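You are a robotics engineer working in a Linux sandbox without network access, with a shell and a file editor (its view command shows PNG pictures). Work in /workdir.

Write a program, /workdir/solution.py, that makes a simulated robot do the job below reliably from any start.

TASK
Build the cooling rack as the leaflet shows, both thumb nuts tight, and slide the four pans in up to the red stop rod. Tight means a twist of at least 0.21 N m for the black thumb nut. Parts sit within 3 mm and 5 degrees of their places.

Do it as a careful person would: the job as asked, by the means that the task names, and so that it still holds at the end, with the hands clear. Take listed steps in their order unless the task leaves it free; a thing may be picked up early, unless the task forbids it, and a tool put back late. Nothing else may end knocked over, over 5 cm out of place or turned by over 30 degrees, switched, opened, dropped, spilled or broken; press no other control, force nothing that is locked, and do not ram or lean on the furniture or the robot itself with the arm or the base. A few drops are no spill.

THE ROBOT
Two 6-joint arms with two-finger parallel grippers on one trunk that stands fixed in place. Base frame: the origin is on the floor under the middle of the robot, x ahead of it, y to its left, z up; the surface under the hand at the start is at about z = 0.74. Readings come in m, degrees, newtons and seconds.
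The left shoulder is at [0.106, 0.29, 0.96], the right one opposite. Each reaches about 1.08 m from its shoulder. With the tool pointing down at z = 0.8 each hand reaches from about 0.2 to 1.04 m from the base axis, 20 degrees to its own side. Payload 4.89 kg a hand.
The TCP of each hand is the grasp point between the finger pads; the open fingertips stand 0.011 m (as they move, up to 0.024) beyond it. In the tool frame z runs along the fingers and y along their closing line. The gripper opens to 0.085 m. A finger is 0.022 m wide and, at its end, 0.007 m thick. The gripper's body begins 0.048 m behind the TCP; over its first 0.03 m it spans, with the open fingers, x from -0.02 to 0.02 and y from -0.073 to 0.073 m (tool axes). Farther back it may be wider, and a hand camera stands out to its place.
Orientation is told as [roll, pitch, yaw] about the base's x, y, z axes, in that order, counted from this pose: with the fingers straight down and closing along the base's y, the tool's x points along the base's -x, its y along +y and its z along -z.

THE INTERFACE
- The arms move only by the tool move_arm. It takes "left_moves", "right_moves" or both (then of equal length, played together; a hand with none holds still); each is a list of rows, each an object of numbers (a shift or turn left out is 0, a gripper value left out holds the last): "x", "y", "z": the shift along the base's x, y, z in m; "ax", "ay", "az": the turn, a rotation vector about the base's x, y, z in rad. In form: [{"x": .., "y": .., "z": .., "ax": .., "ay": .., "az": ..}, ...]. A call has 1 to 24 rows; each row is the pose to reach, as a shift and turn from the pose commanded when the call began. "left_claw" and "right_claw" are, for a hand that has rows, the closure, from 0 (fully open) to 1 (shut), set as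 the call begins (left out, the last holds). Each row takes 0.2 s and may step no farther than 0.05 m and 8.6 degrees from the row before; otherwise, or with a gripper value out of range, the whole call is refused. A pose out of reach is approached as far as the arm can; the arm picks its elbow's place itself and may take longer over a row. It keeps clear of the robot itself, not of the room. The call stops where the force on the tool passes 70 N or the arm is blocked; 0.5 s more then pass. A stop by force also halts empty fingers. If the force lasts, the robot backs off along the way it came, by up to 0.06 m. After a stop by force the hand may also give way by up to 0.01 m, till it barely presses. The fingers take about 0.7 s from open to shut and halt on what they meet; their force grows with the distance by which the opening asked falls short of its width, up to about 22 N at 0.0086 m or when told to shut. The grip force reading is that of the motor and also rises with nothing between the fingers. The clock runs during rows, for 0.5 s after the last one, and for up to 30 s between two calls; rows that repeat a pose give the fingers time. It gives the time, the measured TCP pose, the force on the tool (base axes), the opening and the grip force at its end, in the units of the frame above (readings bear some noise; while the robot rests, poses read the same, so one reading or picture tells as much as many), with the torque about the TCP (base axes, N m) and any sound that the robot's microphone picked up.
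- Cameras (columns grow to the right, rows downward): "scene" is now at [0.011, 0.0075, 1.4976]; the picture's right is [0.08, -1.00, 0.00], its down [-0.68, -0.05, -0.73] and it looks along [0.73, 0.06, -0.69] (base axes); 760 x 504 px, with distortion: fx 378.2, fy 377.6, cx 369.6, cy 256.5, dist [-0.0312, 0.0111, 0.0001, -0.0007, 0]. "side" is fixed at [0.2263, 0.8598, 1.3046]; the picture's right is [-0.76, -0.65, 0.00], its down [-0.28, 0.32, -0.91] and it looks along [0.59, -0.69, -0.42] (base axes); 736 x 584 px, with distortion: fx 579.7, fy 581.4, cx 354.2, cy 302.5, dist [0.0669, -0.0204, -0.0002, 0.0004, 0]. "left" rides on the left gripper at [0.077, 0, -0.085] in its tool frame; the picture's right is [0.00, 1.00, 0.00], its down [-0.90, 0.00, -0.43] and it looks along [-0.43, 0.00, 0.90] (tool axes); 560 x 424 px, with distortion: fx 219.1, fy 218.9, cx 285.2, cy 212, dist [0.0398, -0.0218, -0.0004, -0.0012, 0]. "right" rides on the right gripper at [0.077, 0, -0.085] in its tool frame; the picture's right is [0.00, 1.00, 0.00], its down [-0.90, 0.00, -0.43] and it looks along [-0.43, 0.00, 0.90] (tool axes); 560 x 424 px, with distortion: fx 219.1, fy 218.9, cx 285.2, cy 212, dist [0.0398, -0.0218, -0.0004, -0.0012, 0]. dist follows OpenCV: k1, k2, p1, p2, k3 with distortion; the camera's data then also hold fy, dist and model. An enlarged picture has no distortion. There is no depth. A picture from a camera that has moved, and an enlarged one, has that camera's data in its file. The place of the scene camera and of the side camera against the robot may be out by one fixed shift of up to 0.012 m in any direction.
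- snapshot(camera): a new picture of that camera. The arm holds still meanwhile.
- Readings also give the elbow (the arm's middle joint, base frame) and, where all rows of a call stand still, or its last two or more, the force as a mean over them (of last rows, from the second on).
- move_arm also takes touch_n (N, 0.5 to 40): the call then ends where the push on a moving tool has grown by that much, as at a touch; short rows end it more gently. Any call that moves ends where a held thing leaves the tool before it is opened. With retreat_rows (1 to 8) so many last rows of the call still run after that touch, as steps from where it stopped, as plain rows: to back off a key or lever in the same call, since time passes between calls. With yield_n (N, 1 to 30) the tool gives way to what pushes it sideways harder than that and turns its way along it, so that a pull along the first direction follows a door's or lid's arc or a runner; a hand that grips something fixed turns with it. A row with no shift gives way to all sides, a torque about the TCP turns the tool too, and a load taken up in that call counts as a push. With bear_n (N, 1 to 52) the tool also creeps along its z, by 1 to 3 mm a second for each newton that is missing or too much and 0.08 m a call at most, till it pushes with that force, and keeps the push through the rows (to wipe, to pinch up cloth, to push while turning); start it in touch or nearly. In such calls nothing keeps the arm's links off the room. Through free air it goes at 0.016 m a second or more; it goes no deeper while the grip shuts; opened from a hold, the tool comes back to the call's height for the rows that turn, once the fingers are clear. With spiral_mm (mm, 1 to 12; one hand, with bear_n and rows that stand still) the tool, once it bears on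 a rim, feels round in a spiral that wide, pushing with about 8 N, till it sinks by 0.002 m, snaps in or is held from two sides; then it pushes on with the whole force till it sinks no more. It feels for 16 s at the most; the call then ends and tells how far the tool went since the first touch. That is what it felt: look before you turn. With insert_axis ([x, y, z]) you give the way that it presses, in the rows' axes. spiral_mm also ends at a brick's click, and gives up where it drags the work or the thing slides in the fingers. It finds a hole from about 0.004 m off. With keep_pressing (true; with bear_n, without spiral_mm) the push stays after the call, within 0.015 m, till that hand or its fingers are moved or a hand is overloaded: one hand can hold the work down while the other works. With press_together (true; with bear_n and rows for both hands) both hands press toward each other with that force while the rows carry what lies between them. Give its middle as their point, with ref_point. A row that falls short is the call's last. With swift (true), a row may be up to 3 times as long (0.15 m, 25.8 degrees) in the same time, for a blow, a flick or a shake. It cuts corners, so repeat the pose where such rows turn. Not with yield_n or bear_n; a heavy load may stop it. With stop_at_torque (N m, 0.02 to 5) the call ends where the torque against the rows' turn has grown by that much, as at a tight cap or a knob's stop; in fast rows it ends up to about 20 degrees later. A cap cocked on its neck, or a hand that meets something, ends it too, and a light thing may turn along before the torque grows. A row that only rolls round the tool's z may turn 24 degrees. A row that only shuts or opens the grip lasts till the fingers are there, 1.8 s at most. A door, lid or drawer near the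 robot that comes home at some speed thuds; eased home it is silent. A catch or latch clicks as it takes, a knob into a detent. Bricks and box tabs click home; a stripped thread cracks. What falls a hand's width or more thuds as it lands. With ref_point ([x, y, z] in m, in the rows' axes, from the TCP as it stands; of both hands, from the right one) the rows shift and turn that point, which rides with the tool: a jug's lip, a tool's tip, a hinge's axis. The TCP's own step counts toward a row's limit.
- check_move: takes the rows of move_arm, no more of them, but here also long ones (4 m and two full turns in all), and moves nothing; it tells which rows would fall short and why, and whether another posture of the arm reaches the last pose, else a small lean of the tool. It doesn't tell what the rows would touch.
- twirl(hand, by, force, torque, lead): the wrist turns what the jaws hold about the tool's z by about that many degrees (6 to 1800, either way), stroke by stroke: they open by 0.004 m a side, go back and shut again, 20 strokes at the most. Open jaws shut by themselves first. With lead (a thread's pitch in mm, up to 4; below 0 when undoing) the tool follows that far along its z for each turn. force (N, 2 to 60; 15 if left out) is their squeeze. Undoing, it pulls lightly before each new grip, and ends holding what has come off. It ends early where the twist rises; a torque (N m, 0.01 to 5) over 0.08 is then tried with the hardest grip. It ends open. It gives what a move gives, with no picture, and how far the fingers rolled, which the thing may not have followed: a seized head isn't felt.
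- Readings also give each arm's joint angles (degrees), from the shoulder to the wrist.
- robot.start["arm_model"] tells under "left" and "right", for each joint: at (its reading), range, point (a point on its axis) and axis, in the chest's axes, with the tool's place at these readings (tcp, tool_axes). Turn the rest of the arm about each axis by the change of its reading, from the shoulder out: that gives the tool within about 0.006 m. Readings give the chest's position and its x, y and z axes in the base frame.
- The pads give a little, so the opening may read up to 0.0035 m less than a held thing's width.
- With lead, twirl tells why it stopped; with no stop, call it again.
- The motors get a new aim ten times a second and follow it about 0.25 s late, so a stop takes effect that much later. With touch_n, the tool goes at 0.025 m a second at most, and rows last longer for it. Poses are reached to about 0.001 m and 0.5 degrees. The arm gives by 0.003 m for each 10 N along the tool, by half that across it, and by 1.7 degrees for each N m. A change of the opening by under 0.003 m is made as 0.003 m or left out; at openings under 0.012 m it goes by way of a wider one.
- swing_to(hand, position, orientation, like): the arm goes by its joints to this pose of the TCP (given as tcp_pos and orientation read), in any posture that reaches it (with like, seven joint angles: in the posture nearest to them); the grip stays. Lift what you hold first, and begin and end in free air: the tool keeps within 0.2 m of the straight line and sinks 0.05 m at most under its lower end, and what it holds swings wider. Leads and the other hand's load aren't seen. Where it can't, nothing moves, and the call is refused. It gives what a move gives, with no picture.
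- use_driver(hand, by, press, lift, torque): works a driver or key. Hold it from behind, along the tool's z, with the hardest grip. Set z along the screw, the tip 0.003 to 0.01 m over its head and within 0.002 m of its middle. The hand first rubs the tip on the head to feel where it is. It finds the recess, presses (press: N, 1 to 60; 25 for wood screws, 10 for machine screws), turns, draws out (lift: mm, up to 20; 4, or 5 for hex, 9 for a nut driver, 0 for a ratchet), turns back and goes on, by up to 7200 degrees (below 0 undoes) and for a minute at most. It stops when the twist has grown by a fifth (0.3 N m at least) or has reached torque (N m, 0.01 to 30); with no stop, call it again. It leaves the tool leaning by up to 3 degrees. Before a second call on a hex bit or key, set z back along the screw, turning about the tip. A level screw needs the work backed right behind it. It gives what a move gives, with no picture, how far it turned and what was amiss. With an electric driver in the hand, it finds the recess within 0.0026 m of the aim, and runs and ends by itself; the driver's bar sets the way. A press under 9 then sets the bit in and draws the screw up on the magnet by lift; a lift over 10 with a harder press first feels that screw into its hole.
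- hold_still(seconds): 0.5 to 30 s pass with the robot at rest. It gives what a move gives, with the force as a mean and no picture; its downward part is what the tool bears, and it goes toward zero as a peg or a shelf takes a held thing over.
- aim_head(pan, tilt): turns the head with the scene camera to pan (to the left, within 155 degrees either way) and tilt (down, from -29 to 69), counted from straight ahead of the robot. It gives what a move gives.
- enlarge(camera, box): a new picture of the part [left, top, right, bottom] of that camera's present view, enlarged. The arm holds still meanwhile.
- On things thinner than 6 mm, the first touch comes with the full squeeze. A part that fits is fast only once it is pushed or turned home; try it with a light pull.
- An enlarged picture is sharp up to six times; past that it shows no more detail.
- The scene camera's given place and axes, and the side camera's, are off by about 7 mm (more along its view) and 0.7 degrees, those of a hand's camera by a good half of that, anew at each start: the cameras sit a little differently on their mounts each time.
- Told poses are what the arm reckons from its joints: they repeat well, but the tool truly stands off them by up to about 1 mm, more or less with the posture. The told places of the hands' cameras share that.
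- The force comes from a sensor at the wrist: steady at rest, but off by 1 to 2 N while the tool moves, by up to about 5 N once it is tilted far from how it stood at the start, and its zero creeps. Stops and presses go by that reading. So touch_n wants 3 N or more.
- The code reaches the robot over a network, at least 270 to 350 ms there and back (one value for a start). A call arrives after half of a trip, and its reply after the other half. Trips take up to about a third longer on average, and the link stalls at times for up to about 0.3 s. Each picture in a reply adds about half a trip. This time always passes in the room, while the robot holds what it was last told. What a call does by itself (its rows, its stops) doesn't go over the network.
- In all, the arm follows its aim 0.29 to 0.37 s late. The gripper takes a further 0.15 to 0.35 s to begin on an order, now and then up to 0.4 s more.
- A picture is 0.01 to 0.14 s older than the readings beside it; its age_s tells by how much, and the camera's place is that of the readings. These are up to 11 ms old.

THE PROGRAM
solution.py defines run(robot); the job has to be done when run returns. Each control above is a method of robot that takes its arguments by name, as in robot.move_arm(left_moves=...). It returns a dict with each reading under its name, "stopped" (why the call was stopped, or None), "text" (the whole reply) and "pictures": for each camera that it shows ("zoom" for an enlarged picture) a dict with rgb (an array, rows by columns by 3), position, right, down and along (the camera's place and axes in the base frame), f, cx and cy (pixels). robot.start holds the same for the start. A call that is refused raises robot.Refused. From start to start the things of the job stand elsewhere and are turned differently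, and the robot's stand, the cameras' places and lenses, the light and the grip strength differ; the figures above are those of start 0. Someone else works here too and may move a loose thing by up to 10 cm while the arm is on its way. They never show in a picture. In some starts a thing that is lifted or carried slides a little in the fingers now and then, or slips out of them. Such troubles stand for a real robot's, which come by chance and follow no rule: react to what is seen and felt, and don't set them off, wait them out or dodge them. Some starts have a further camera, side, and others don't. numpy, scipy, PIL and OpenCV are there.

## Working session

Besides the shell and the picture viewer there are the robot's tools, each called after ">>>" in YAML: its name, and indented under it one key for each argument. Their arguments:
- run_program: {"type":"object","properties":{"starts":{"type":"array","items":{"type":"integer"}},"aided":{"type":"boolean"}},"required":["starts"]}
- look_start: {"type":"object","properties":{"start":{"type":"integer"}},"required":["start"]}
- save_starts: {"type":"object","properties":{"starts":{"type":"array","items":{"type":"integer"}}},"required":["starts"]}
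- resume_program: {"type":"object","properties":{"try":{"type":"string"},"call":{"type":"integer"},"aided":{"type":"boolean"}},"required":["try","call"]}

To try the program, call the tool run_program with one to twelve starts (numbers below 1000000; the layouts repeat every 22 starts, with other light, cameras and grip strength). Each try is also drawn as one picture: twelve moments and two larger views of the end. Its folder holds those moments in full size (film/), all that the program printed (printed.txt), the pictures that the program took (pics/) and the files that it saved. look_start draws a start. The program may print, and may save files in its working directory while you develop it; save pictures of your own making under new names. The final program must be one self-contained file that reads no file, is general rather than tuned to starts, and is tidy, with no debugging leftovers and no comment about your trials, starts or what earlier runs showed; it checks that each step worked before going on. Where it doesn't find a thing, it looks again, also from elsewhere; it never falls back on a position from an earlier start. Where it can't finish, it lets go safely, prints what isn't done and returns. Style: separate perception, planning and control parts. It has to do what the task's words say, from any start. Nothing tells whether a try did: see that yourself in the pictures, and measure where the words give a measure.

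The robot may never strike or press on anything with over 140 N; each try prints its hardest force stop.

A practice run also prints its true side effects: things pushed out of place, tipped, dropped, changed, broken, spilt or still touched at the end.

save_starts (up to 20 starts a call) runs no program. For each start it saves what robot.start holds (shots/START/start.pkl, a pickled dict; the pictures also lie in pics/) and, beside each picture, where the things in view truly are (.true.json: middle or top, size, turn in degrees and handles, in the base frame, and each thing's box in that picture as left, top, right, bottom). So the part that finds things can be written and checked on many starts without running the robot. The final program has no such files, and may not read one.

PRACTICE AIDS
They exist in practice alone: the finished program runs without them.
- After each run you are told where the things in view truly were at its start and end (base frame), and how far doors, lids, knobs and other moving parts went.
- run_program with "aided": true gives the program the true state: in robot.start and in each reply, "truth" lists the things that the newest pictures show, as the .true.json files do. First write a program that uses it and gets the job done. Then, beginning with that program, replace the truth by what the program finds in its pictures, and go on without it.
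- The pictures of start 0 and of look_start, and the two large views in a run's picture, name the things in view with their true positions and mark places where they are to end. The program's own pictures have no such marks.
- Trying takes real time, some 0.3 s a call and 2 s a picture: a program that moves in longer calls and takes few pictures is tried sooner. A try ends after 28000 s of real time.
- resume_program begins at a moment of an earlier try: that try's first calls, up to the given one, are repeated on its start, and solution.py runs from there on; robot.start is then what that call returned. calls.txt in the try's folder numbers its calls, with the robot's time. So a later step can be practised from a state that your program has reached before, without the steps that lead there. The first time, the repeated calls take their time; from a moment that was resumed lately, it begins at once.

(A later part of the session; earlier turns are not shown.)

>>> run_program:
  starts: [11,12,13,14,15,16,17,18,19,20,21]
  aided: true

```text
start 11: the program ran to its end; ended at 7 s after 7 calls; force stops 0; side effects: none; picture: runs/012_start11/film.png
truly, at the start (base frame, m): side frame middle [0.9, 0.517, 0.857], turned -77.0 degrees; side frame middle [0.913, 0.459, 0.857], turned -77.0 degrees; red stop rod middle [0.789, 0.463, 0.838], turned 13.0 degrees; wooden top bar middle [0.825, -0.385, 0.754], turned -5.0 degrees; black bun pan middle [0.691, -0.188, 0.75], turned 87.0 degrees; silver bun pan middle [0.895, -0.244, 0.75], turned -87.0 degrees; black bun pan middle [0.95, 0.276, 0.75], turned -59.0 degrees; silver bun pan middle [0.739, 0.288, 0.75], turned -88.0 degrees; black thumb nut middle [0.864, -0.444, 0.747], turned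 -179.0 degrees; black thumb nut middle [0.885, -0.497, 0.747], turned -24.0 degrees; wooden frame holder middle [0.872, 0.481, 0.751], turned -77.0 degrees
truly, at the end (base frame, m): side frame middle [0.9, 0.517, 0.857], turned -77.0 degrees; side frame middle [0.913, 0.459, 0.857], turned -77.0 degrees; red stop rod middle [0.789, 0.463, 0.838], turned 13.0 degrees; wooden top bar middle [0.825, -0.385, 0.754], turned -5.0 degrees; black bun pan middle [0.691, -0.188, 0.75], turned 87.0 degrees; silver bun pan middle [0.895, -0.244, 0.75], turned -87.0 degrees; black bun pan middle [0.95, 0.276, 0.75], turned -59.0 degrees; silver bun pan middle [0.739, 0.288, 0.75], turned -88.0 degrees; black thumb nut middle [0.864, -0.444, 0.747], turned -179.0 degrees; black thumb nut middle [0.885, -0.497, 0.747], turned -24.0 degrees
real 7.604574918746948

start 12: the program ran to its end; ended at 7 s after 7 calls; force stops 0; side effects: none; picture: runs/012_start12/film.png
truly, at the start (base frame, m): side frame middle [0.87, 0.365, 0.857], turned -82.0 degrees; side frame middle [0.878, 0.305, 0.857], turned -82.0 degrees; red stop rod middle [0.755, 0.319, 0.838], turned 8.0 degrees; wooden top bar middle [0.664, -0.606, 0.754], turned 102.0 degrees; black bun pan middle [0.691, -0.4, 0.75], turned 178.0 degrees; silver bun pan middle [0.934, -0.36, 0.75], turned -127.0 degrees; black bun pan middle [0.875, 0.17, 0.75], turned 0.0 degrees; silver bun pan middle [0.693, 0.106, 0.75], turned 85.0 degrees; black thumb nut middle [0.797, -0.54, 0.747], turned 156.0 degrees; black thumb nut middle [0.762, -0.268, 0.747], turned -57.0 degrees; wooden frame holder middle [0.839, 0.331, 0.751], turned -82.0 degrees; blue rack base middle [0.87, -0.1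, 0.75], turned -90.0 degrees
truly, at the end (base frame, m): side frame middle [0.87, 0.365, 0.857], turned -82.0 degrees; side frame middle [0.878, 0.305, 0.857], turned -82.0 degrees; red stop rod middle [0.755, 0.319, 0.838], turned 8.0 degrees; wooden top bar middle [0.664, -0.606, 0.754], turned 102.0 degrees; black bun pan middle [0.691, -0.4, 0.75], turned 178.0 degrees; silver bun pan middle [0.934, -0.36, 0.75], turned -127.0 degrees; black bun pan middle [0.875, 0.17, 0.75], turned 0.0 degrees; silver bun pan middle [0.693, 0.106, 0.75], turned 85.0 degrees; black thumb nut middle [0.797, -0.54, 0.747], turned 156.0 degrees; black thumb nut middle [0.762, -0.268, 0.747], turned -57.0 degrees
real 7.162062168121338

start 13: the program ran to its end; ended at 7 s after 7 calls; force stops 0; side effects: none; picture: runs/012_start13/film.png
truly, at the start (base frame, m): side frame middle [0.798, 0.435, 0.857], turned -89.0 degrees; side frame middle [0.799, 0.375, 0.857], turned -89.0 degrees; red stop rod middle [0.678, 0.403, 0.838], turned 1.0 degrees; wooden top bar middle [0.743, -0.432, 0.754], turned 8.0 degrees; black bun pan middle [0.676, -0.252, 0.75], turned -85.0 degrees; silver bun pan middle [0.89, -0.287, 0.75], turned -91.0 degrees; black bun pan middle [0.933, 0.202, 0.75], turned -84.0 degrees; silver bun pan middle [0.685, 0.107, 0.75], turned -76.0 degrees; black thumb nut middle [0.768, -0.555, 0.747], turned 92.0 degrees; black thumb nut middle [0.842, -0.541, 0.747], turned -1.0 degrees; wooden frame holder middle [0.763, 0.405, 0.751], turned -89.0 degrees
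truly, at the end (base frame, m): side frame middle [0.798, 0.435, 0.857], turned -89.0 degrees; side frame middle [0.799, 0.375, 0.857], turned -89.0 degrees; red stop rod middle [0.678, 0.403, 0.838], turned 1.0 degrees; wooden top bar middle [0.743, -0.432, 0.754], turned 8.0 degrees; black bun pan middle [0.676, -0.252, 0.75], turned -85.0 degrees; silver bun pan middle [0.89, -0.287, 0.75], turned -91.0 degrees; black bun pan middle [0.933, 0.202, 0.75], turned -84.0 degrees; silver bun pan middle [0.685, 0.107, 0.75], turned -76.0 degrees; black thumb nut middle [0.768, -0.555, 0.747], turned 92.0 degrees; black thumb nut middle [0.842, -0.541, 0.747], turned -1.0 degrees
real 7.863752126693726

start 14: the program ran to its end; ended at 7 s after 7 calls; force stops 0; side effects: none; picture: runs/012_start14/film.png
truly, at the start (base frame, m): side frame middle [0.902, 0.446, 0.857], turned -74.0 degrees; side frame middle [0.918, 0.388, 0.857], turned -74.0 degrees; red stop rod middle [0.794, 0.385, 0.838], turned 16.0 degrees; wooden top bar middle [0.918, -0.46, 0.754], turned -171.0 degrees; black bun pan middle [0.707, -0.292, 0.75], turned -87.0 degrees; silver bun pan middle [0.916, -0.276, 0.75], turned -172.0 degrees; black bun pan middle [0.915, 0.229, 0.75], turned 1.0 degrees; silver bun pan middle [0.684, 0.109, 0.75], turned -98.0 degrees; black thumb nut middle [0.735, -0.504, 0.747], turned -70.0 degrees; black thumb nut middle [0.967, -0.523, 0.747], turned 178.0 degrees; wooden frame holder middle [0.876, 0.408, 0.751], turned -74.0 degrees; blue rack base middle [0.87, -0.05, 0.75], turned -90.0 degrees
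truly, at the end (base frame, m): side frame middle [0.902, 0.446, 0.857], turned -74.0 degrees; side frame middle [0.918, 0.388, 0.857], turned -74.0 degrees; red stop rod middle [0.794, 0.385, 0.838], turned 16.0 degrees; wooden top bar middle [0.918, -0.46, 0.754], turned -171.0 degrees; black bun pan middle [0.707, -0.292, 0.75], turned -87.0 degrees; silver bun pan middle [0.916, -0.276, 0.75], turned -172.0 degrees; black bun pan middle [0.915, 0.229, 0.75], turned 1.0 degrees; silver bun pan middle [0.684, 0.109, 0.75], turned -98.0 degrees; black thumb nut middle [0.735, -0.504, 0.747], turned -70.0 degrees; black thumb nut middle [0.967, -0.523, 0.747], turned 178.0 degrees
real 7.524240016937256

start 15: the program ran to its end; ended at 8 s after 7 calls; force stops 0; side effects: none; picture: runs/012_start15/film.png
truly, at the start (base frame, m): side frame middle [0.928, 0.361, 0.857], turned -96.0 degrees; side frame middle [0.922, 0.302, 0.857], turned -96.0 degrees; red stop rod middle [0.806, 0.345, 0.838], turned -6.0 degrees; wooden top bar middle [0.859, -0.543, 0.754], turned 3.0 degrees; black bun pan middle [0.686, -0.249, 0.75], turned 105.0 degrees; silver bun pan middle [0.896, -0.349, 0.75], turned -104.0 degrees; black bun pan middle [0.892, 0.148, 0.75], turned -83.0 degrees; silver bun pan middle [0.707, 0.142, 0.75], turned -86.0 degrees; black thumb nut middle [0.773, -0.465, 0.747], turned 124.0 degrees; black thumb nut middle [0.775, -0.61, 0.747], turned -172.0 degrees; blue rack base middle [0.87, -0.1, 0.75], turned -90.0 degrees
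truly, at the end (base frame, m): side frame middle [0.928, 0.361, 0.857], turned -96.0 degrees; side frame middle [0.922, 0.302, 0.857], turned -96.0 degrees; red stop rod middle [0.806, 0.345, 0.838], turned -6.0 degrees; wooden top bar middle [0.859, -0.543, 0.754], turned 3.0 degrees; black bun pan middle [0.686, -0.249, 0.75], turned 105.0 degrees; silver bun pan middle [0.896, -0.349, 0.75], turned -104.0 degrees; black bun pan middle [0.892, 0.148, 0.75], turned -83.0 degrees; silver bun pan middle [0.707, 0.142, 0.75], turned -86.0 degrees; black thumb nut middle [0.773, -0.465, 0.747], turned 124.0 degrees; black thumb nut middle [0.775, -0.61, 0.747], turned -172.0 degrees
real 7.633936643600464

start 16: the program ran to its end; ended at 8 s after 7 calls; force stops 0; side effects: none; picture: runs/012_start16/film.png
truly, at the start (base frame, m): side frame middle [0.819, 0.359, 0.857], turned -59.0 degrees; side frame middle [0.85, 0.308, 0.857], turned -59.0 degrees; red stop rod middle [0.731, 0.273, 0.838], turned 31.0 degrees; wooden top bar middle [0.787, -0.544, 0.754], turned 1.0 degrees; black bun pan middle [0.763, -0.395, 0.75], turned -95.0 degrees; silver bun pan middle [0.968, -0.418, 0.75], turned -89.0 degrees; black bun pan middle [0.983, 0.096, 0.75], turned -94.0 degrees; silver bun pan middle [0.746, 0.094, 0.75], turned -94.0 degrees; black thumb nut middle [0.794, -0.718, 0.747], turned 39.0 degrees; black thumb nut middle [0.892, -0.6, 0.747], turned 42.0 degrees; wooden frame holder middle [0.804, 0.316, 0.751], turned -59.0 degrees
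truly, at the end (base frame, m): side frame middle [0.819, 0.359, 0.857], turned -59.0 degrees; side frame middle [0.85, 0.308, 0.857], turned -59.0 degrees; red stop rod middle [0.731, 0.273, 0.838], turned 31.0 degrees; wooden top bar middle [0.787, -0.544, 0.754], turned 1.0 degrees; black bun pan middle [0.763, -0.395, 0.75], turned -95.0 degrees; silver bun pan middle [0.968, -0.418, 0.75], turned -89.0 degrees; black bun pan middle [0.983, 0.096, 0.75], turned -94.0 degrees; silver bun pan middle [0.746, 0.094, 0.75], turned -94.0 degrees; black thumb nut middle [0.794, -0.718, 0.747], turned 39.0 degrees; black thumb nut middle [0.892, -0.6, 0.747], turned 42.0 degrees
real 8.072638511657715

start 17: the program ran to its end; ended at 8 s after 7 calls; force stops 0; side effects: none; picture: runs/012_start17/film.png
truly, at the start (base frame, m): side frame middle [0.821, 0.391, 0.857], turned -107.0 degrees; side frame middle [0.803, 0.334, 0.857], turned -107.0 degrees; red stop rod middle [0.697, 0.398, 0.838], turned -17.0 degrees; wooden top bar middle [0.79, -0.508, 0.754], turned 21.0 degrees; black bun pan middle [0.693, -0.292, 0.75], turned -101.0 degrees; silver bun pan middle [0.893, -0.343, 0.75], turned 172.0 degrees; black bun pan middle [0.959, 0.172, 0.75], turned -1.0 degrees; silver bun pan middle [0.685, 0.172, 0.75], turned -87.0 degrees; black thumb nut middle [0.64, -0.532, 0.747], turned 78.0 degrees; black thumb nut middle [0.842, -0.607, 0.747], turned 81.0 degrees; wooden frame holder middle [0.779, 0.373, 0.751], turned -107.0 degrees; blue rack base middle [0.87, -0.1, 0.75], turned -90.0 degrees
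truly, at the end (base frame, m): side frame middle [0.821, 0.391, 0.857], turned -107.0 degrees; side frame middle [0.803, 0.334, 0.857], turned -107.0 degrees; red stop rod middle [0.697, 0.398, 0.838], turned -17.0 degrees; wooden top bar middle [0.79, -0.508, 0.754], turned 21.0 degrees; black bun pan middle [0.693, -0.292, 0.75], turned -101.0 degrees; silver bun pan middle [0.893, -0.343, 0.75], turned 172.0 degrees; black bun pan middle [0.959, 0.172, 0.75], turned -1.0 degrees; silver bun pan middle [0.685, 0.172, 0.75], turned -87.0 degrees; black thumb nut middle [0.64, -0.532, 0.747], turned 78.0 degrees; black thumb nut middle [0.842, -0.607, 0.747], turned 81.0 degrees
real 7.8291401863098145

start 18: the program ran to its end; ended at 8 s after 7 calls; force stops 0; side effects: none; picture: runs/012_start18/film.png
truly, at the start (base frame, m): side frame middle [0.888, 0.537, 0.857], turned -106.0 degrees; side frame middle [0.871, 0.48, 0.857], turned -106.0 degrees; red stop rod middle [0.764, 0.543, 0.838], turned -16.0 degrees; wooden top bar middle [0.711, -0.249, 0.754], turned -143.0 degrees; black bun pan middle [0.688, -0.026, 0.75], turned -88.0 degrees; silver bun pan middle [0.91, -0.214, 0.75], turned 95.0 degrees; black bun pan middle [1.011, 0.295, 0.75], turned -33.0 degrees; silver bun pan middle [0.694, 0.28, 0.75], turned -96.0 degrees; black thumb nut middle [0.794, -0.525, 0.747], turned 73.0 degrees; black thumb nut middle [0.865, -0.41, 0.747], turned -122.0 degrees
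truly, at the end (base frame, m): side frame middle [0.888, 0.537, 0.857], turned -106.0 degrees; side frame middle [0.871, 0.48, 0.857], turned -106.0 degrees; red stop rod middle [0.764, 0.543, 0.838], turned -16.0 degrees; wooden top bar middle [0.711, -0.249, 0.754], turned -143.0 degrees; black bun pan middle [0.688, -0.026, 0.75], turned -88.0 degrees; silver bun pan middle [0.91, -0.214, 0.75], turned 95.0 degrees; black bun pan middle [1.011, 0.295, 0.75], turned -33.0 degrees; silver bun pan middle [0.694, 0.28, 0.75], turned -96.0 degrees; black thumb nut middle [0.794, -0.525, 0.747], turned 73.0 degrees; black thumb nut middle [0.865, -0.41, 0.747], turned -122.0 degrees
real 7.665565490722656

start 19: the program ran to its end; ended at 8 s after 7 calls; force stops 0; side effects: none; picture: runs/012_start19/film.png
truly, at the start (base frame, m): side frame middle [0.764, 0.476, 0.857], turned -91.0 degrees; side frame middle [0.763, 0.416, 0.857], turned -91.0 degrees; red stop rod middle [0.644, 0.449, 0.838], turned -1.0 degrees; wooden top bar middle [0.716, -0.462, 0.754], turned 34.0 degrees; black bun pan middle [0.702, -0.245, 0.75], turned -91.0 degrees; silver bun pan middle [0.945, -0.205, 0.75], turned 0.0 degrees; black bun pan middle [0.943, 0.266, 0.75], turned 83.0 degrees; silver bun pan middle [0.674, 0.175, 0.75], turned 91.0 degrees; black thumb nut middle [0.806, -0.219, 0.747], turned -176.0 degrees; black thumb nut middle [0.952, -0.39, 0.747], turned 37.0 degrees; wooden frame holder middle [0.729, 0.447, 0.751], turned -91.0 degrees; blue rack base middle [0.87, 0.0, 0.75], turned -90.0 degrees
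truly, at the end (base frame, m): side frame middle [0.764, 0.476, 0.857], turned -91.0 degrees; side frame middle [0.763, 0.416, 0.857], turned -91.0 degrees; red stop rod middle [0.644, 0.449, 0.838], turned -1.0 degrees; wooden top bar middle [0.716, -0.462, 0.754], turned 34.0 degrees; black bun pan middle [0.702, -0.245, 0.75], turned -91.0 degrees; silver bun pan middle [0.945, -0.205, 0.75], turned 0.0 degrees; black bun pan middle [0.943, 0.266, 0.75], turned 83.0 degrees; silver bun pan middle [0.674, 0.175, 0.75], turned 91.0 degrees; black thumb nut middle [0.806, -0.219, 0.747], turned -176.0 degrees; black thumb nut middle [0.952, -0.39, 0.747], turned 37.0 degrees
real 7.961123466491699

start 20: the program ran to its end; ended at 7 s after 7 calls; force stops 0; side effects: none; picture: runs/012_start20/film.png
truly, at the start (base frame, m): side frame middle [0.889, 0.43, 0.857], turned -120.0 degrees; side frame middle [0.859, 0.378, 0.857], turned -120.0 degrees; red stop rod middle [0.771, 0.465, 0.838], turned -30.0 degrees; wooden top bar middle [0.792, -0.458, 0.754], turned 172.0 degrees; black bun pan middle [0.69, -0.201, 0.75], turned -90.0 degrees; silver bun pan middle [0.933, -0.3, 0.75], turned -92.0 degrees; black bun pan middle [0.897, 0.199, 0.75], turned 169.0 degrees; silver bun pan middle [0.692, 0.168, 0.75], turned -98.0 degrees; black thumb nut middle [0.802, -0.633, 0.747], turned 24.0 degrees; black thumb nut middle [0.795, -0.566, 0.747], turned -112.0 degrees; blue rack base middle [0.87, -0.05, 0.75], turned -90.0 degrees
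truly, at the end (base frame, m): side frame middle [0.889, 0.43, 0.857], turned -120.0 degrees; side frame middle [0.859, 0.378, 0.857], turned -120.0 degrees; red stop rod middle [0.771, 0.465, 0.838], turned -30.0 degrees; wooden top bar middle [0.792, -0.458, 0.754], turned 172.0 degrees; black bun pan middle [0.69, -0.201, 0.75], turned -90.0 degrees; silver bun pan middle [0.933, -0.3, 0.75], turned -92.0 degrees; black bun pan middle [0.897, 0.199, 0.75], turned 169.0 degrees; silver bun pan middle [0.692, 0.168, 0.75], turned -98.0 degrees; black thumb nut middle [0.802, -0.633, 0.747], turned 24.0 degrees; black thumb nut middle [0.795, -0.566, 0.747], turned -112.0 degrees
real 7.755128622055054

start 21: the program ran to its end; ended at 7 s after 7 calls; force stops 0; side effects: none; picture: runs/012_start21/film.png
truly, at the start (base frame, m): side frame middle [0.932, 0.46, 0.857], turned -91.0 degrees; side frame middle [0.931, 0.4, 0.857], turned -91.0 degrees; red stop rod middle [0.811, 0.434, 0.838], turned -1.0 degrees; wooden top bar middle [0.895, -0.51, 0.754], turned -177.0 degrees; black bun pan middle [0.729, -0.305, 0.75], turned 9.0 degrees; silver bun pan middle [0.94, -0.344, 0.75], turned 101.0 degrees; black bun pan middle [0.966, 0.194, 0.75], turned -10.0 degrees; silver bun pan middle [0.69, 0.096, 0.75], turned -94.0 degrees; black thumb nut middle [0.916, -0.598, 0.747], turned 25.0 degrees; black thumb nut middle [0.829, -0.592, 0.747], turned -163.0 degrees; wooden frame holder middle [0.896, 0.432, 0.751], turned -91.0 degrees; blue rack base middle [0.87, -0.05, 0.75], turned -90.0 degrees
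truly, at the end (base frame, m): side frame middle [0.932, 0.46, 0.857], turned -91.0 degrees; side frame middle [0.931, 0.4, 0.857], turned -91.0 degrees; red stop rod middle [0.811, 0.434, 0.838], turned -1.0 degrees; wooden top bar middle [0.895, -0.51, 0.754], turned -177.0 degrees; black bun pan middle [0.729, -0.305, 0.75], turned 9.0 degrees; silver bun pan middle [0.94, -0.344, 0.75], turned 101.0 degrees; black bun pan middle [0.966, 0.194, 0.75], turned -10.0 degrees; silver bun pan middle [0.69, 0.096, 0.75], turned -94.0 degrees; black thumb nut middle [0.916, -0.598, 0.747], turned 25.0 degrees; black thumb nut middle [0.829, -0.592, 0.747], turned -163.0 degrees
real 7.732789754867554
```

```bash
cd /workdir; ls runs | tr '\n' ' '
```

```text
003_start0 004_start0 005_start0 006_start0 007_start0 008_start0 009_start0 010_start0 011_start0 011_start1 011_start10 011_start2 011_start3 011_start4 011_start5 011_start6 011_start7 011_start8 011_start9 012_start11 012_start12 012_start13 012_start14 012_start15 012_start16 012_start17 012_start18 012_start19 012_start20 012_start21 
```

```bash
cd /workdir && ls && cat build.sh && cat dev.py && cat sheet.py
```

```text
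build.sh
dev.py
exp
lib.py
pics
runs
sheet.py
shots
solution.py
src
start0
t1.py
t2.py
t3.py
t4.py
#!/bin/bash
cd /workdir; python3 - "$@" <<'PY'
import sys,glob
parts=[open(f).read().strip('\n') for f in sorted(glob.glob('src/0*.py'))+sys.argv[1:]]
open('solution.py','w').write('\n\n\n'.join(parts)+'\n')
open('lib.py','w').write('\n\n\n'.join(open(f).read().strip('\n') for f in sorted(glob.glob('src/0*.py')))+'\n')
PY
python3 -c "import solution"
from solution import *
import pickle
np.set_printoptions(suppress=True,precision=2,linewidth=200)
def draw(view,items,sc=2,screens=()):
    im=cv2.resize(view.rgb,None,fx=sc,fy=sc,interpolation=cv2.INTER_CUBIC)
    im=(255*(im/255.)**0.7).astype(np.uint8)
    for shape,pose in items:
        s=EdgeScan(view,shape,pose,0.002,[i for i in list(items)+list(screens) if i[1] is not pose])
        if not s.count: continue
        off,st=s.nearest(0.0006)
        for p,o,t in zip(s.pixels,off,st):
            ok=abs(o)<max(1,0.0006*s.scale) and t>0.4
            cv2.circle(im,tuple(int(v) for v in np.rint(((p+0.5)*sc-0.5)*16)),20,(0,255,0) if ok else (255,0,0),-1,cv2.LINE_AA,4)
    return im
def save(name,ims,cols=2):
    h=max(i.shape[0] for i in ims);w=max(i.shape[1] for i in ims)
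    W=np.zeros((h*((len(ims)+cols-1)//cols),w*cols,3),np.uint8)
    for k,i in enumerate(ims): W[(k//cols)*h:(k//cols)*h+i.shape[0],(k%cols)*w:(k%cols)*w+i.shape[1]]=i if i.ndim==3 else i[...,None]
    cv2.imwrite(name,W[...,::-1])
def mm(d): return np.concatenate([d[:3]*1000,np.degrees(d[3:])])
import sys
from PIL import Image
# sheet.py out cols scale files...
out,cols,sc=sys.argv[1],int(sys.argv[2]),float(sys.argv[3])
ims=[Image.open(f).convert('RGB') for f in sys.argv[4:]]
ims=[i.resize((int(i.width*sc),int(i.height*sc)),Image.LANCZOS) for i in ims]
w=max(i.width for i in ims);h=max(i.height for i in ims)
W=Image.new('RGB',(w*cols,h*((len(ims)+cols-1)//cols)))
for k,i in enumerate(ims): W.paste(i,((k%cols)*w,(k//cols)*h))
W.save(out)
```

```bash
cd /workdir && cat src/00_geometry.py src/01_shapes.py
```

```text
"""Builds the cooling rack of the leaflet and slides the four pans in."""
import itertools
import math

import cv2
import numpy as np
from scipy import ndimage
from scipy.optimize import least_squares
from scipy.spatial.transform import Rotation

# ======================================================================================
# Geometry: poses are 4 x 4 matrices, lengths are in metres, angles in degrees
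# ======================================================================================

X, Y, Z = np.eye(3)
TOOL_DOWN = np.diag([-1.0, 1.0, -1.0, 1.0])


def unit(v):
    v = np.asarray(v, float)
    return v / np.maximum(np.linalg.norm(v, axis=-1, keepdims=True), 1e-12)


def norm(v):
    return float(np.linalg.norm(v))


def wrap(angle, period=360.0):
    return (angle + period / 2) % period - period / 2


def make_pose(rotation, position):
    pose = np.eye(4)
    pose[:3, :3], pose[:3, 3] = rotation, position
    return pose


def shift(x=0.0, y=0.0, z=0.0):
    return make_pose(np.eye(3), (x, y, z))


def turn(axis, angle):
    return make_pose(cv2.Rodrigues(unit(axis) * math.radians(angle))[0], 0.0)


def flat_pose(x, y, z, yaw=0.0):
    return shift(x, y, z) @ turn(Z, yaw)


def inverse(pose):
    return make_pose(pose[:3, :3].T, -pose[:3, :3].T @ pose[:3, 3])


def apply(pose, points):
    return np.asarray(points, float) @ pose[:3, :3].T + pose[:3, 3]


def place(pose):
    return pose[:3, 3].copy()


def bearing(v):
    return math.degrees(math.atan2(v[1], v[0]))


def yaw_of(pose):
    return bearing(pose[:, 0])


def tilt_of(pose):
    return math.degrees(math.acos(np.clip(pose[2, 2], -1, 1)))


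def nudged(pose, step):
    """The pose shifted by step[:3] and turned about its origin by the rotation vector step[3:]."""
    rotation = cv2.Rodrigues(np.asarray(step[3:], float))[0]
    return make_pose(rotation @ pose[:3, :3], pose[:3, 3] + step[:3])


def difference(start, goal):
    """The step for which nudged(start, step) is the goal."""
    rotation = Rotation.from_matrix(goal[:3, :3] @ start[:3, :3].T).as_rotvec()
    return np.concatenate([goal[:3, 3] - start[:3, 3], rotation])


def gap(a, b):
    """Distance and angle between two poses."""
    step = difference(a, b)
    return norm(step[:3]), math.degrees(norm(step[3:]))


def between(start, goal, step_m, step_deg):
    """Evenly spaced poses from just after the start up to the goal."""
    step = difference(start, goal)
    count = max(1, math.ceil(max(norm(step[:3]) / step_m, math.degrees(norm(step[3:])) / step_deg)))
    return [nudged(start, step * (k + 1) / count) for k in range(count)]


def tool_pose(position, heading=0.0, lean=0.0, roll=0.0):
    """Fingers point down, swung up by lean toward the heading; at roll 0 the camera trails them."""
    return shift(*position) @ turn(Z, heading) @ turn(Y, -lean) @ turn(Z, roll) @ TOOL_DOWN
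# ======================================================================================
# Models: the outlines of the kit's parts
# ======================================================================================

class Shape:
    """Edges to look for in a picture, and blocks that hide what lies behind them."""

    def __init__(self, spacing=0.004):
        self.spacing = spacing
        self.points, self.tangents = np.zeros((0, 3)), np.zeros((0, 3))
        self.blocks, self.posts = [], []

    def _add(self, points, tangents):
        self.points = np.vstack([self.points, points])
        self.tangents = np.vstack([self.tangents, np.broadcast_to(tangents, points.shape)])
        return self

    def _spread(self, length):
        count = max(1, round(length / self.spacing))
        return (np.arange(count)[:, None] + 0.5) / count

    def line(self, a, b):
        a, b = np.array(a, float), np.array(b, float)
        return self._add(a + self._spread(norm(b - a)) * (b - a), unit(b - a))

    def loop(self, corners, z):
        for a, b in zip(corners, np.roll(corners, 1, axis=0)):
            self.line((*a, z), (*b, z))
        return self

    def circle(self, x, y, z, radius, count=20):
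        angles = np.arange(count) * 2 * math.pi / count
        spokes = np.column_stack([np.cos(angles), np.sin(angles), np.zeros(count)])
        return self._add((x, y, z) + radius * spokes, np.cross(Z, spokes))

    def block(self, xs, ys, zs):
        self.blocks.append(np.sort([xs, ys, zs], axis=1).T)
        return self

    def box(self, xs, ys, zs, lower_edges=True):
        corners = [(xs[0], ys[0]), (xs[1], ys[0]), (xs[1], ys[1]), (xs[0], ys[1])]
        self.loop(corners, zs[1])
        if lower_edges:
            self.loop(corners, zs[0])
        for corner in corners:
            self.line((*corner, zs[0]), (*corner, zs[1]))
        return self.block(xs, ys, zs)

    def post(self, x, y, zs, radius):
        """An upright cylinder, of which the two flanks show."""
        self.posts.append(((x, y, zs[0]) + self._spread(zs[1] - zs[0]) * (zs[1] - zs[0]) * Z, radius))
        core = 0.7 * radius
        return self.block((x - core, x + core), (y - core, y + core), zs)

    def edges(self, eye):
        """Points and directions of all edges, as seen from an eye in the shape's own axes."""
        points, tangents = [self.points], [self.tangents]
        for axis, radius in self.posts:
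            aside = radius * unit(np.cross(Z, eye - axis[0]))
            points += [axis + aside, axis - aside]
            tangents.append(np.tile(Z, (2 * len(axis), 1)))
        return np.vstack(points), np.vstack(tangents)

    def hides(self, pose, eye, points):
        """Which of the points this shape, standing at the pose, hides from the eye."""
        back = inverse(pose)
        eye, points = apply(back, eye), apply(back, points)
        rays = eye - points
        rays = 1 / np.where(np.abs(rays) < 1e-9, 1e-9, rays)
        hidden = np.zeros(len(points), bool)
        for low, high in self.blocks:
            a, b = (low + 1e-4 - points) * rays, (high - 1e-4 - points) * rays
            enter, leave = np.minimum(a, b).max(axis=1), np.maximum(a, b).min(axis=1)
            hidden |= (enter < leave) & (leave > 0) & (enter < 1)
        return hidden


BASE_HEIGHT, HOLDER_HEIGHT = 0.020, 0.022
BASE_HOLES = [(-0.06, 0.1), (-0.06, -0.1), (0.04, 0.1), (0.04, -0.1), (0.063, 0.0)]
PEG_LENGTH = 0.015
FRAME_TOP, STUD_TOP = 0.185, 0.205
LEDGE_TOPS = [0.030 + 0.038 * level for level in range(4)]
ROD_TOP, ROD_RADIUS = 0.168, 0.006
BAR_PLATE, BAR_TOP = 0.008, 0.028
NUT_HEIGHT, NUT_RADIUS = 0.014, 0.014
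PAN_HEIGHT, PAN_HALF = 0.020, (0.065, 0.092)


def rounded_corners(half_x, half_y, radius):
    signs = [(1, 1), (-1, 1), (-1, -1), (1, -1)]
    return [(sx * (half_x - radius) + radius * math.cos(angle), sy * (half_y - radius) + radius * math.sin(angle))
            for k, (sx, sy) in enumerate(signs) for angle in (k + np.arange(4) / 3) * math.pi / 2]


def base_shape():
    """Origin in the middle of the top face; the rod's hole lies toward +x."""
    shape = Shape().box((-0.082, 0.082), (-0.125, 0.125), (-BASE_HEIGHT, 0), lower_edges=False)
    for x, y in BASE_HOLES:
        shape.circle(x, y, 0, 0.005)
    return shape


def frame_shape():
    """Origin under the foot plate, midway between the pegs; the ledges point toward -y."""
    shape = Shape().box((-0.065, 0.065), (-0.022, 0.012), (0, 0.004))
    shape.box((-0.0548, 0.0548), (-0.0058, 0.0058), (0.1733, FRAME_TOP)).post(0, 0, (FRAME_TOP, STUD_TOP), 0.0028)
    for x in (-0.05, 0.05):
        shape.block((x - 0.0049, x + 0.0049), (-0.0049, 0.0049), (0.004, 0.1733))
        for dx, dy in itertools.product((-0.0049, 0.0049), repeat=2):
            shape.line((x + dx, dy, 0.004), (x + dx, dy, 0.1733))
    for z in LEDGE_TOPS:
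        shape.box((-0.065, 0.065), (-0.0242, -0.0025), (z - 0.0025, z))
        shape.box((-0.045, 0.045), (-0.005, -0.0025), (z, z + 0.012), lower_edges=False)
    return shape


def rod_shape():
    """Origin under the collar."""
    shape = Shape().post(0, 0, (0.004, ROD_TOP - 0.002), ROD_RADIUS).circle(0, 0, 0.004, 0.013, 40)
    return shape.block((-0.009, 0.009), (-0.009, 0.009), (0, 0.004))


def bar_shape():
    """Origin in the middle of the underside; the bar runs along y."""
    shape = Shape().box((-0.014, 0.014), (-0.116, 0.116), (0, BAR_PLATE))
    shape.block((-0.008, 0.008), (-0.045, 0.045), (BAR_PLATE, BAR_TOP))
    return shape.circle(0, 0.1, BAR_PLATE, 0.0037).circle(0, -0.1, BAR_PLATE, 0.0037)


def nut_shape():
    """Origin in the middle of the underside."""
    shape = Shape(0.0015).post(0, 0, (0.001, NUT_HEIGHT), NUT_RADIUS)
    return shape.circle(0, 0, NUT_HEIGHT, NUT_RADIUS, 48).circle(0, 0, NUT_HEIGHT, 0.0032, 24)


def pan_shape():
    """Origin in the middle of the underside; the long sides run along y."""
    shape = Shape().loop(rounded_corners(*PAN_HALF, 0.020), PAN_HEIGHT)
    shape.loop(rounded_corners(0.059, 0.086, 0.016), PAN_HEIGHT).loop(rounded_corners(0.051, 0.078, 0.012), 0.0018)
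    for side in (-1, 1):
        shape.block((side * 0.059, side * 0.062), (-0.084, 0.084), (0, PAN_HEIGHT))
        shape.block((-0.057, 0.057), (side * 0.086, side * 0.089), (0, PAN_HEIGHT))
    return shape.block((-0.057, 0.057), (-0.084, 0.084), (0, 0.0018))


def holder_shape():
    """Origin in the middle of the top face; the rod's end lies toward -x."""
    return Shape().box((-0.11, 0.11), (-0.055, 0.055), (-HOLDER_HEIGHT, 0), lower_edges=False)


SHAPES = {"base": base_shape(), "frame": frame_shape(), "rod": rod_shape(), "bar": bar_shape(),
          "nut": nut_shape(), "pan": pan_shape(), "holder": holder_shape()}
```

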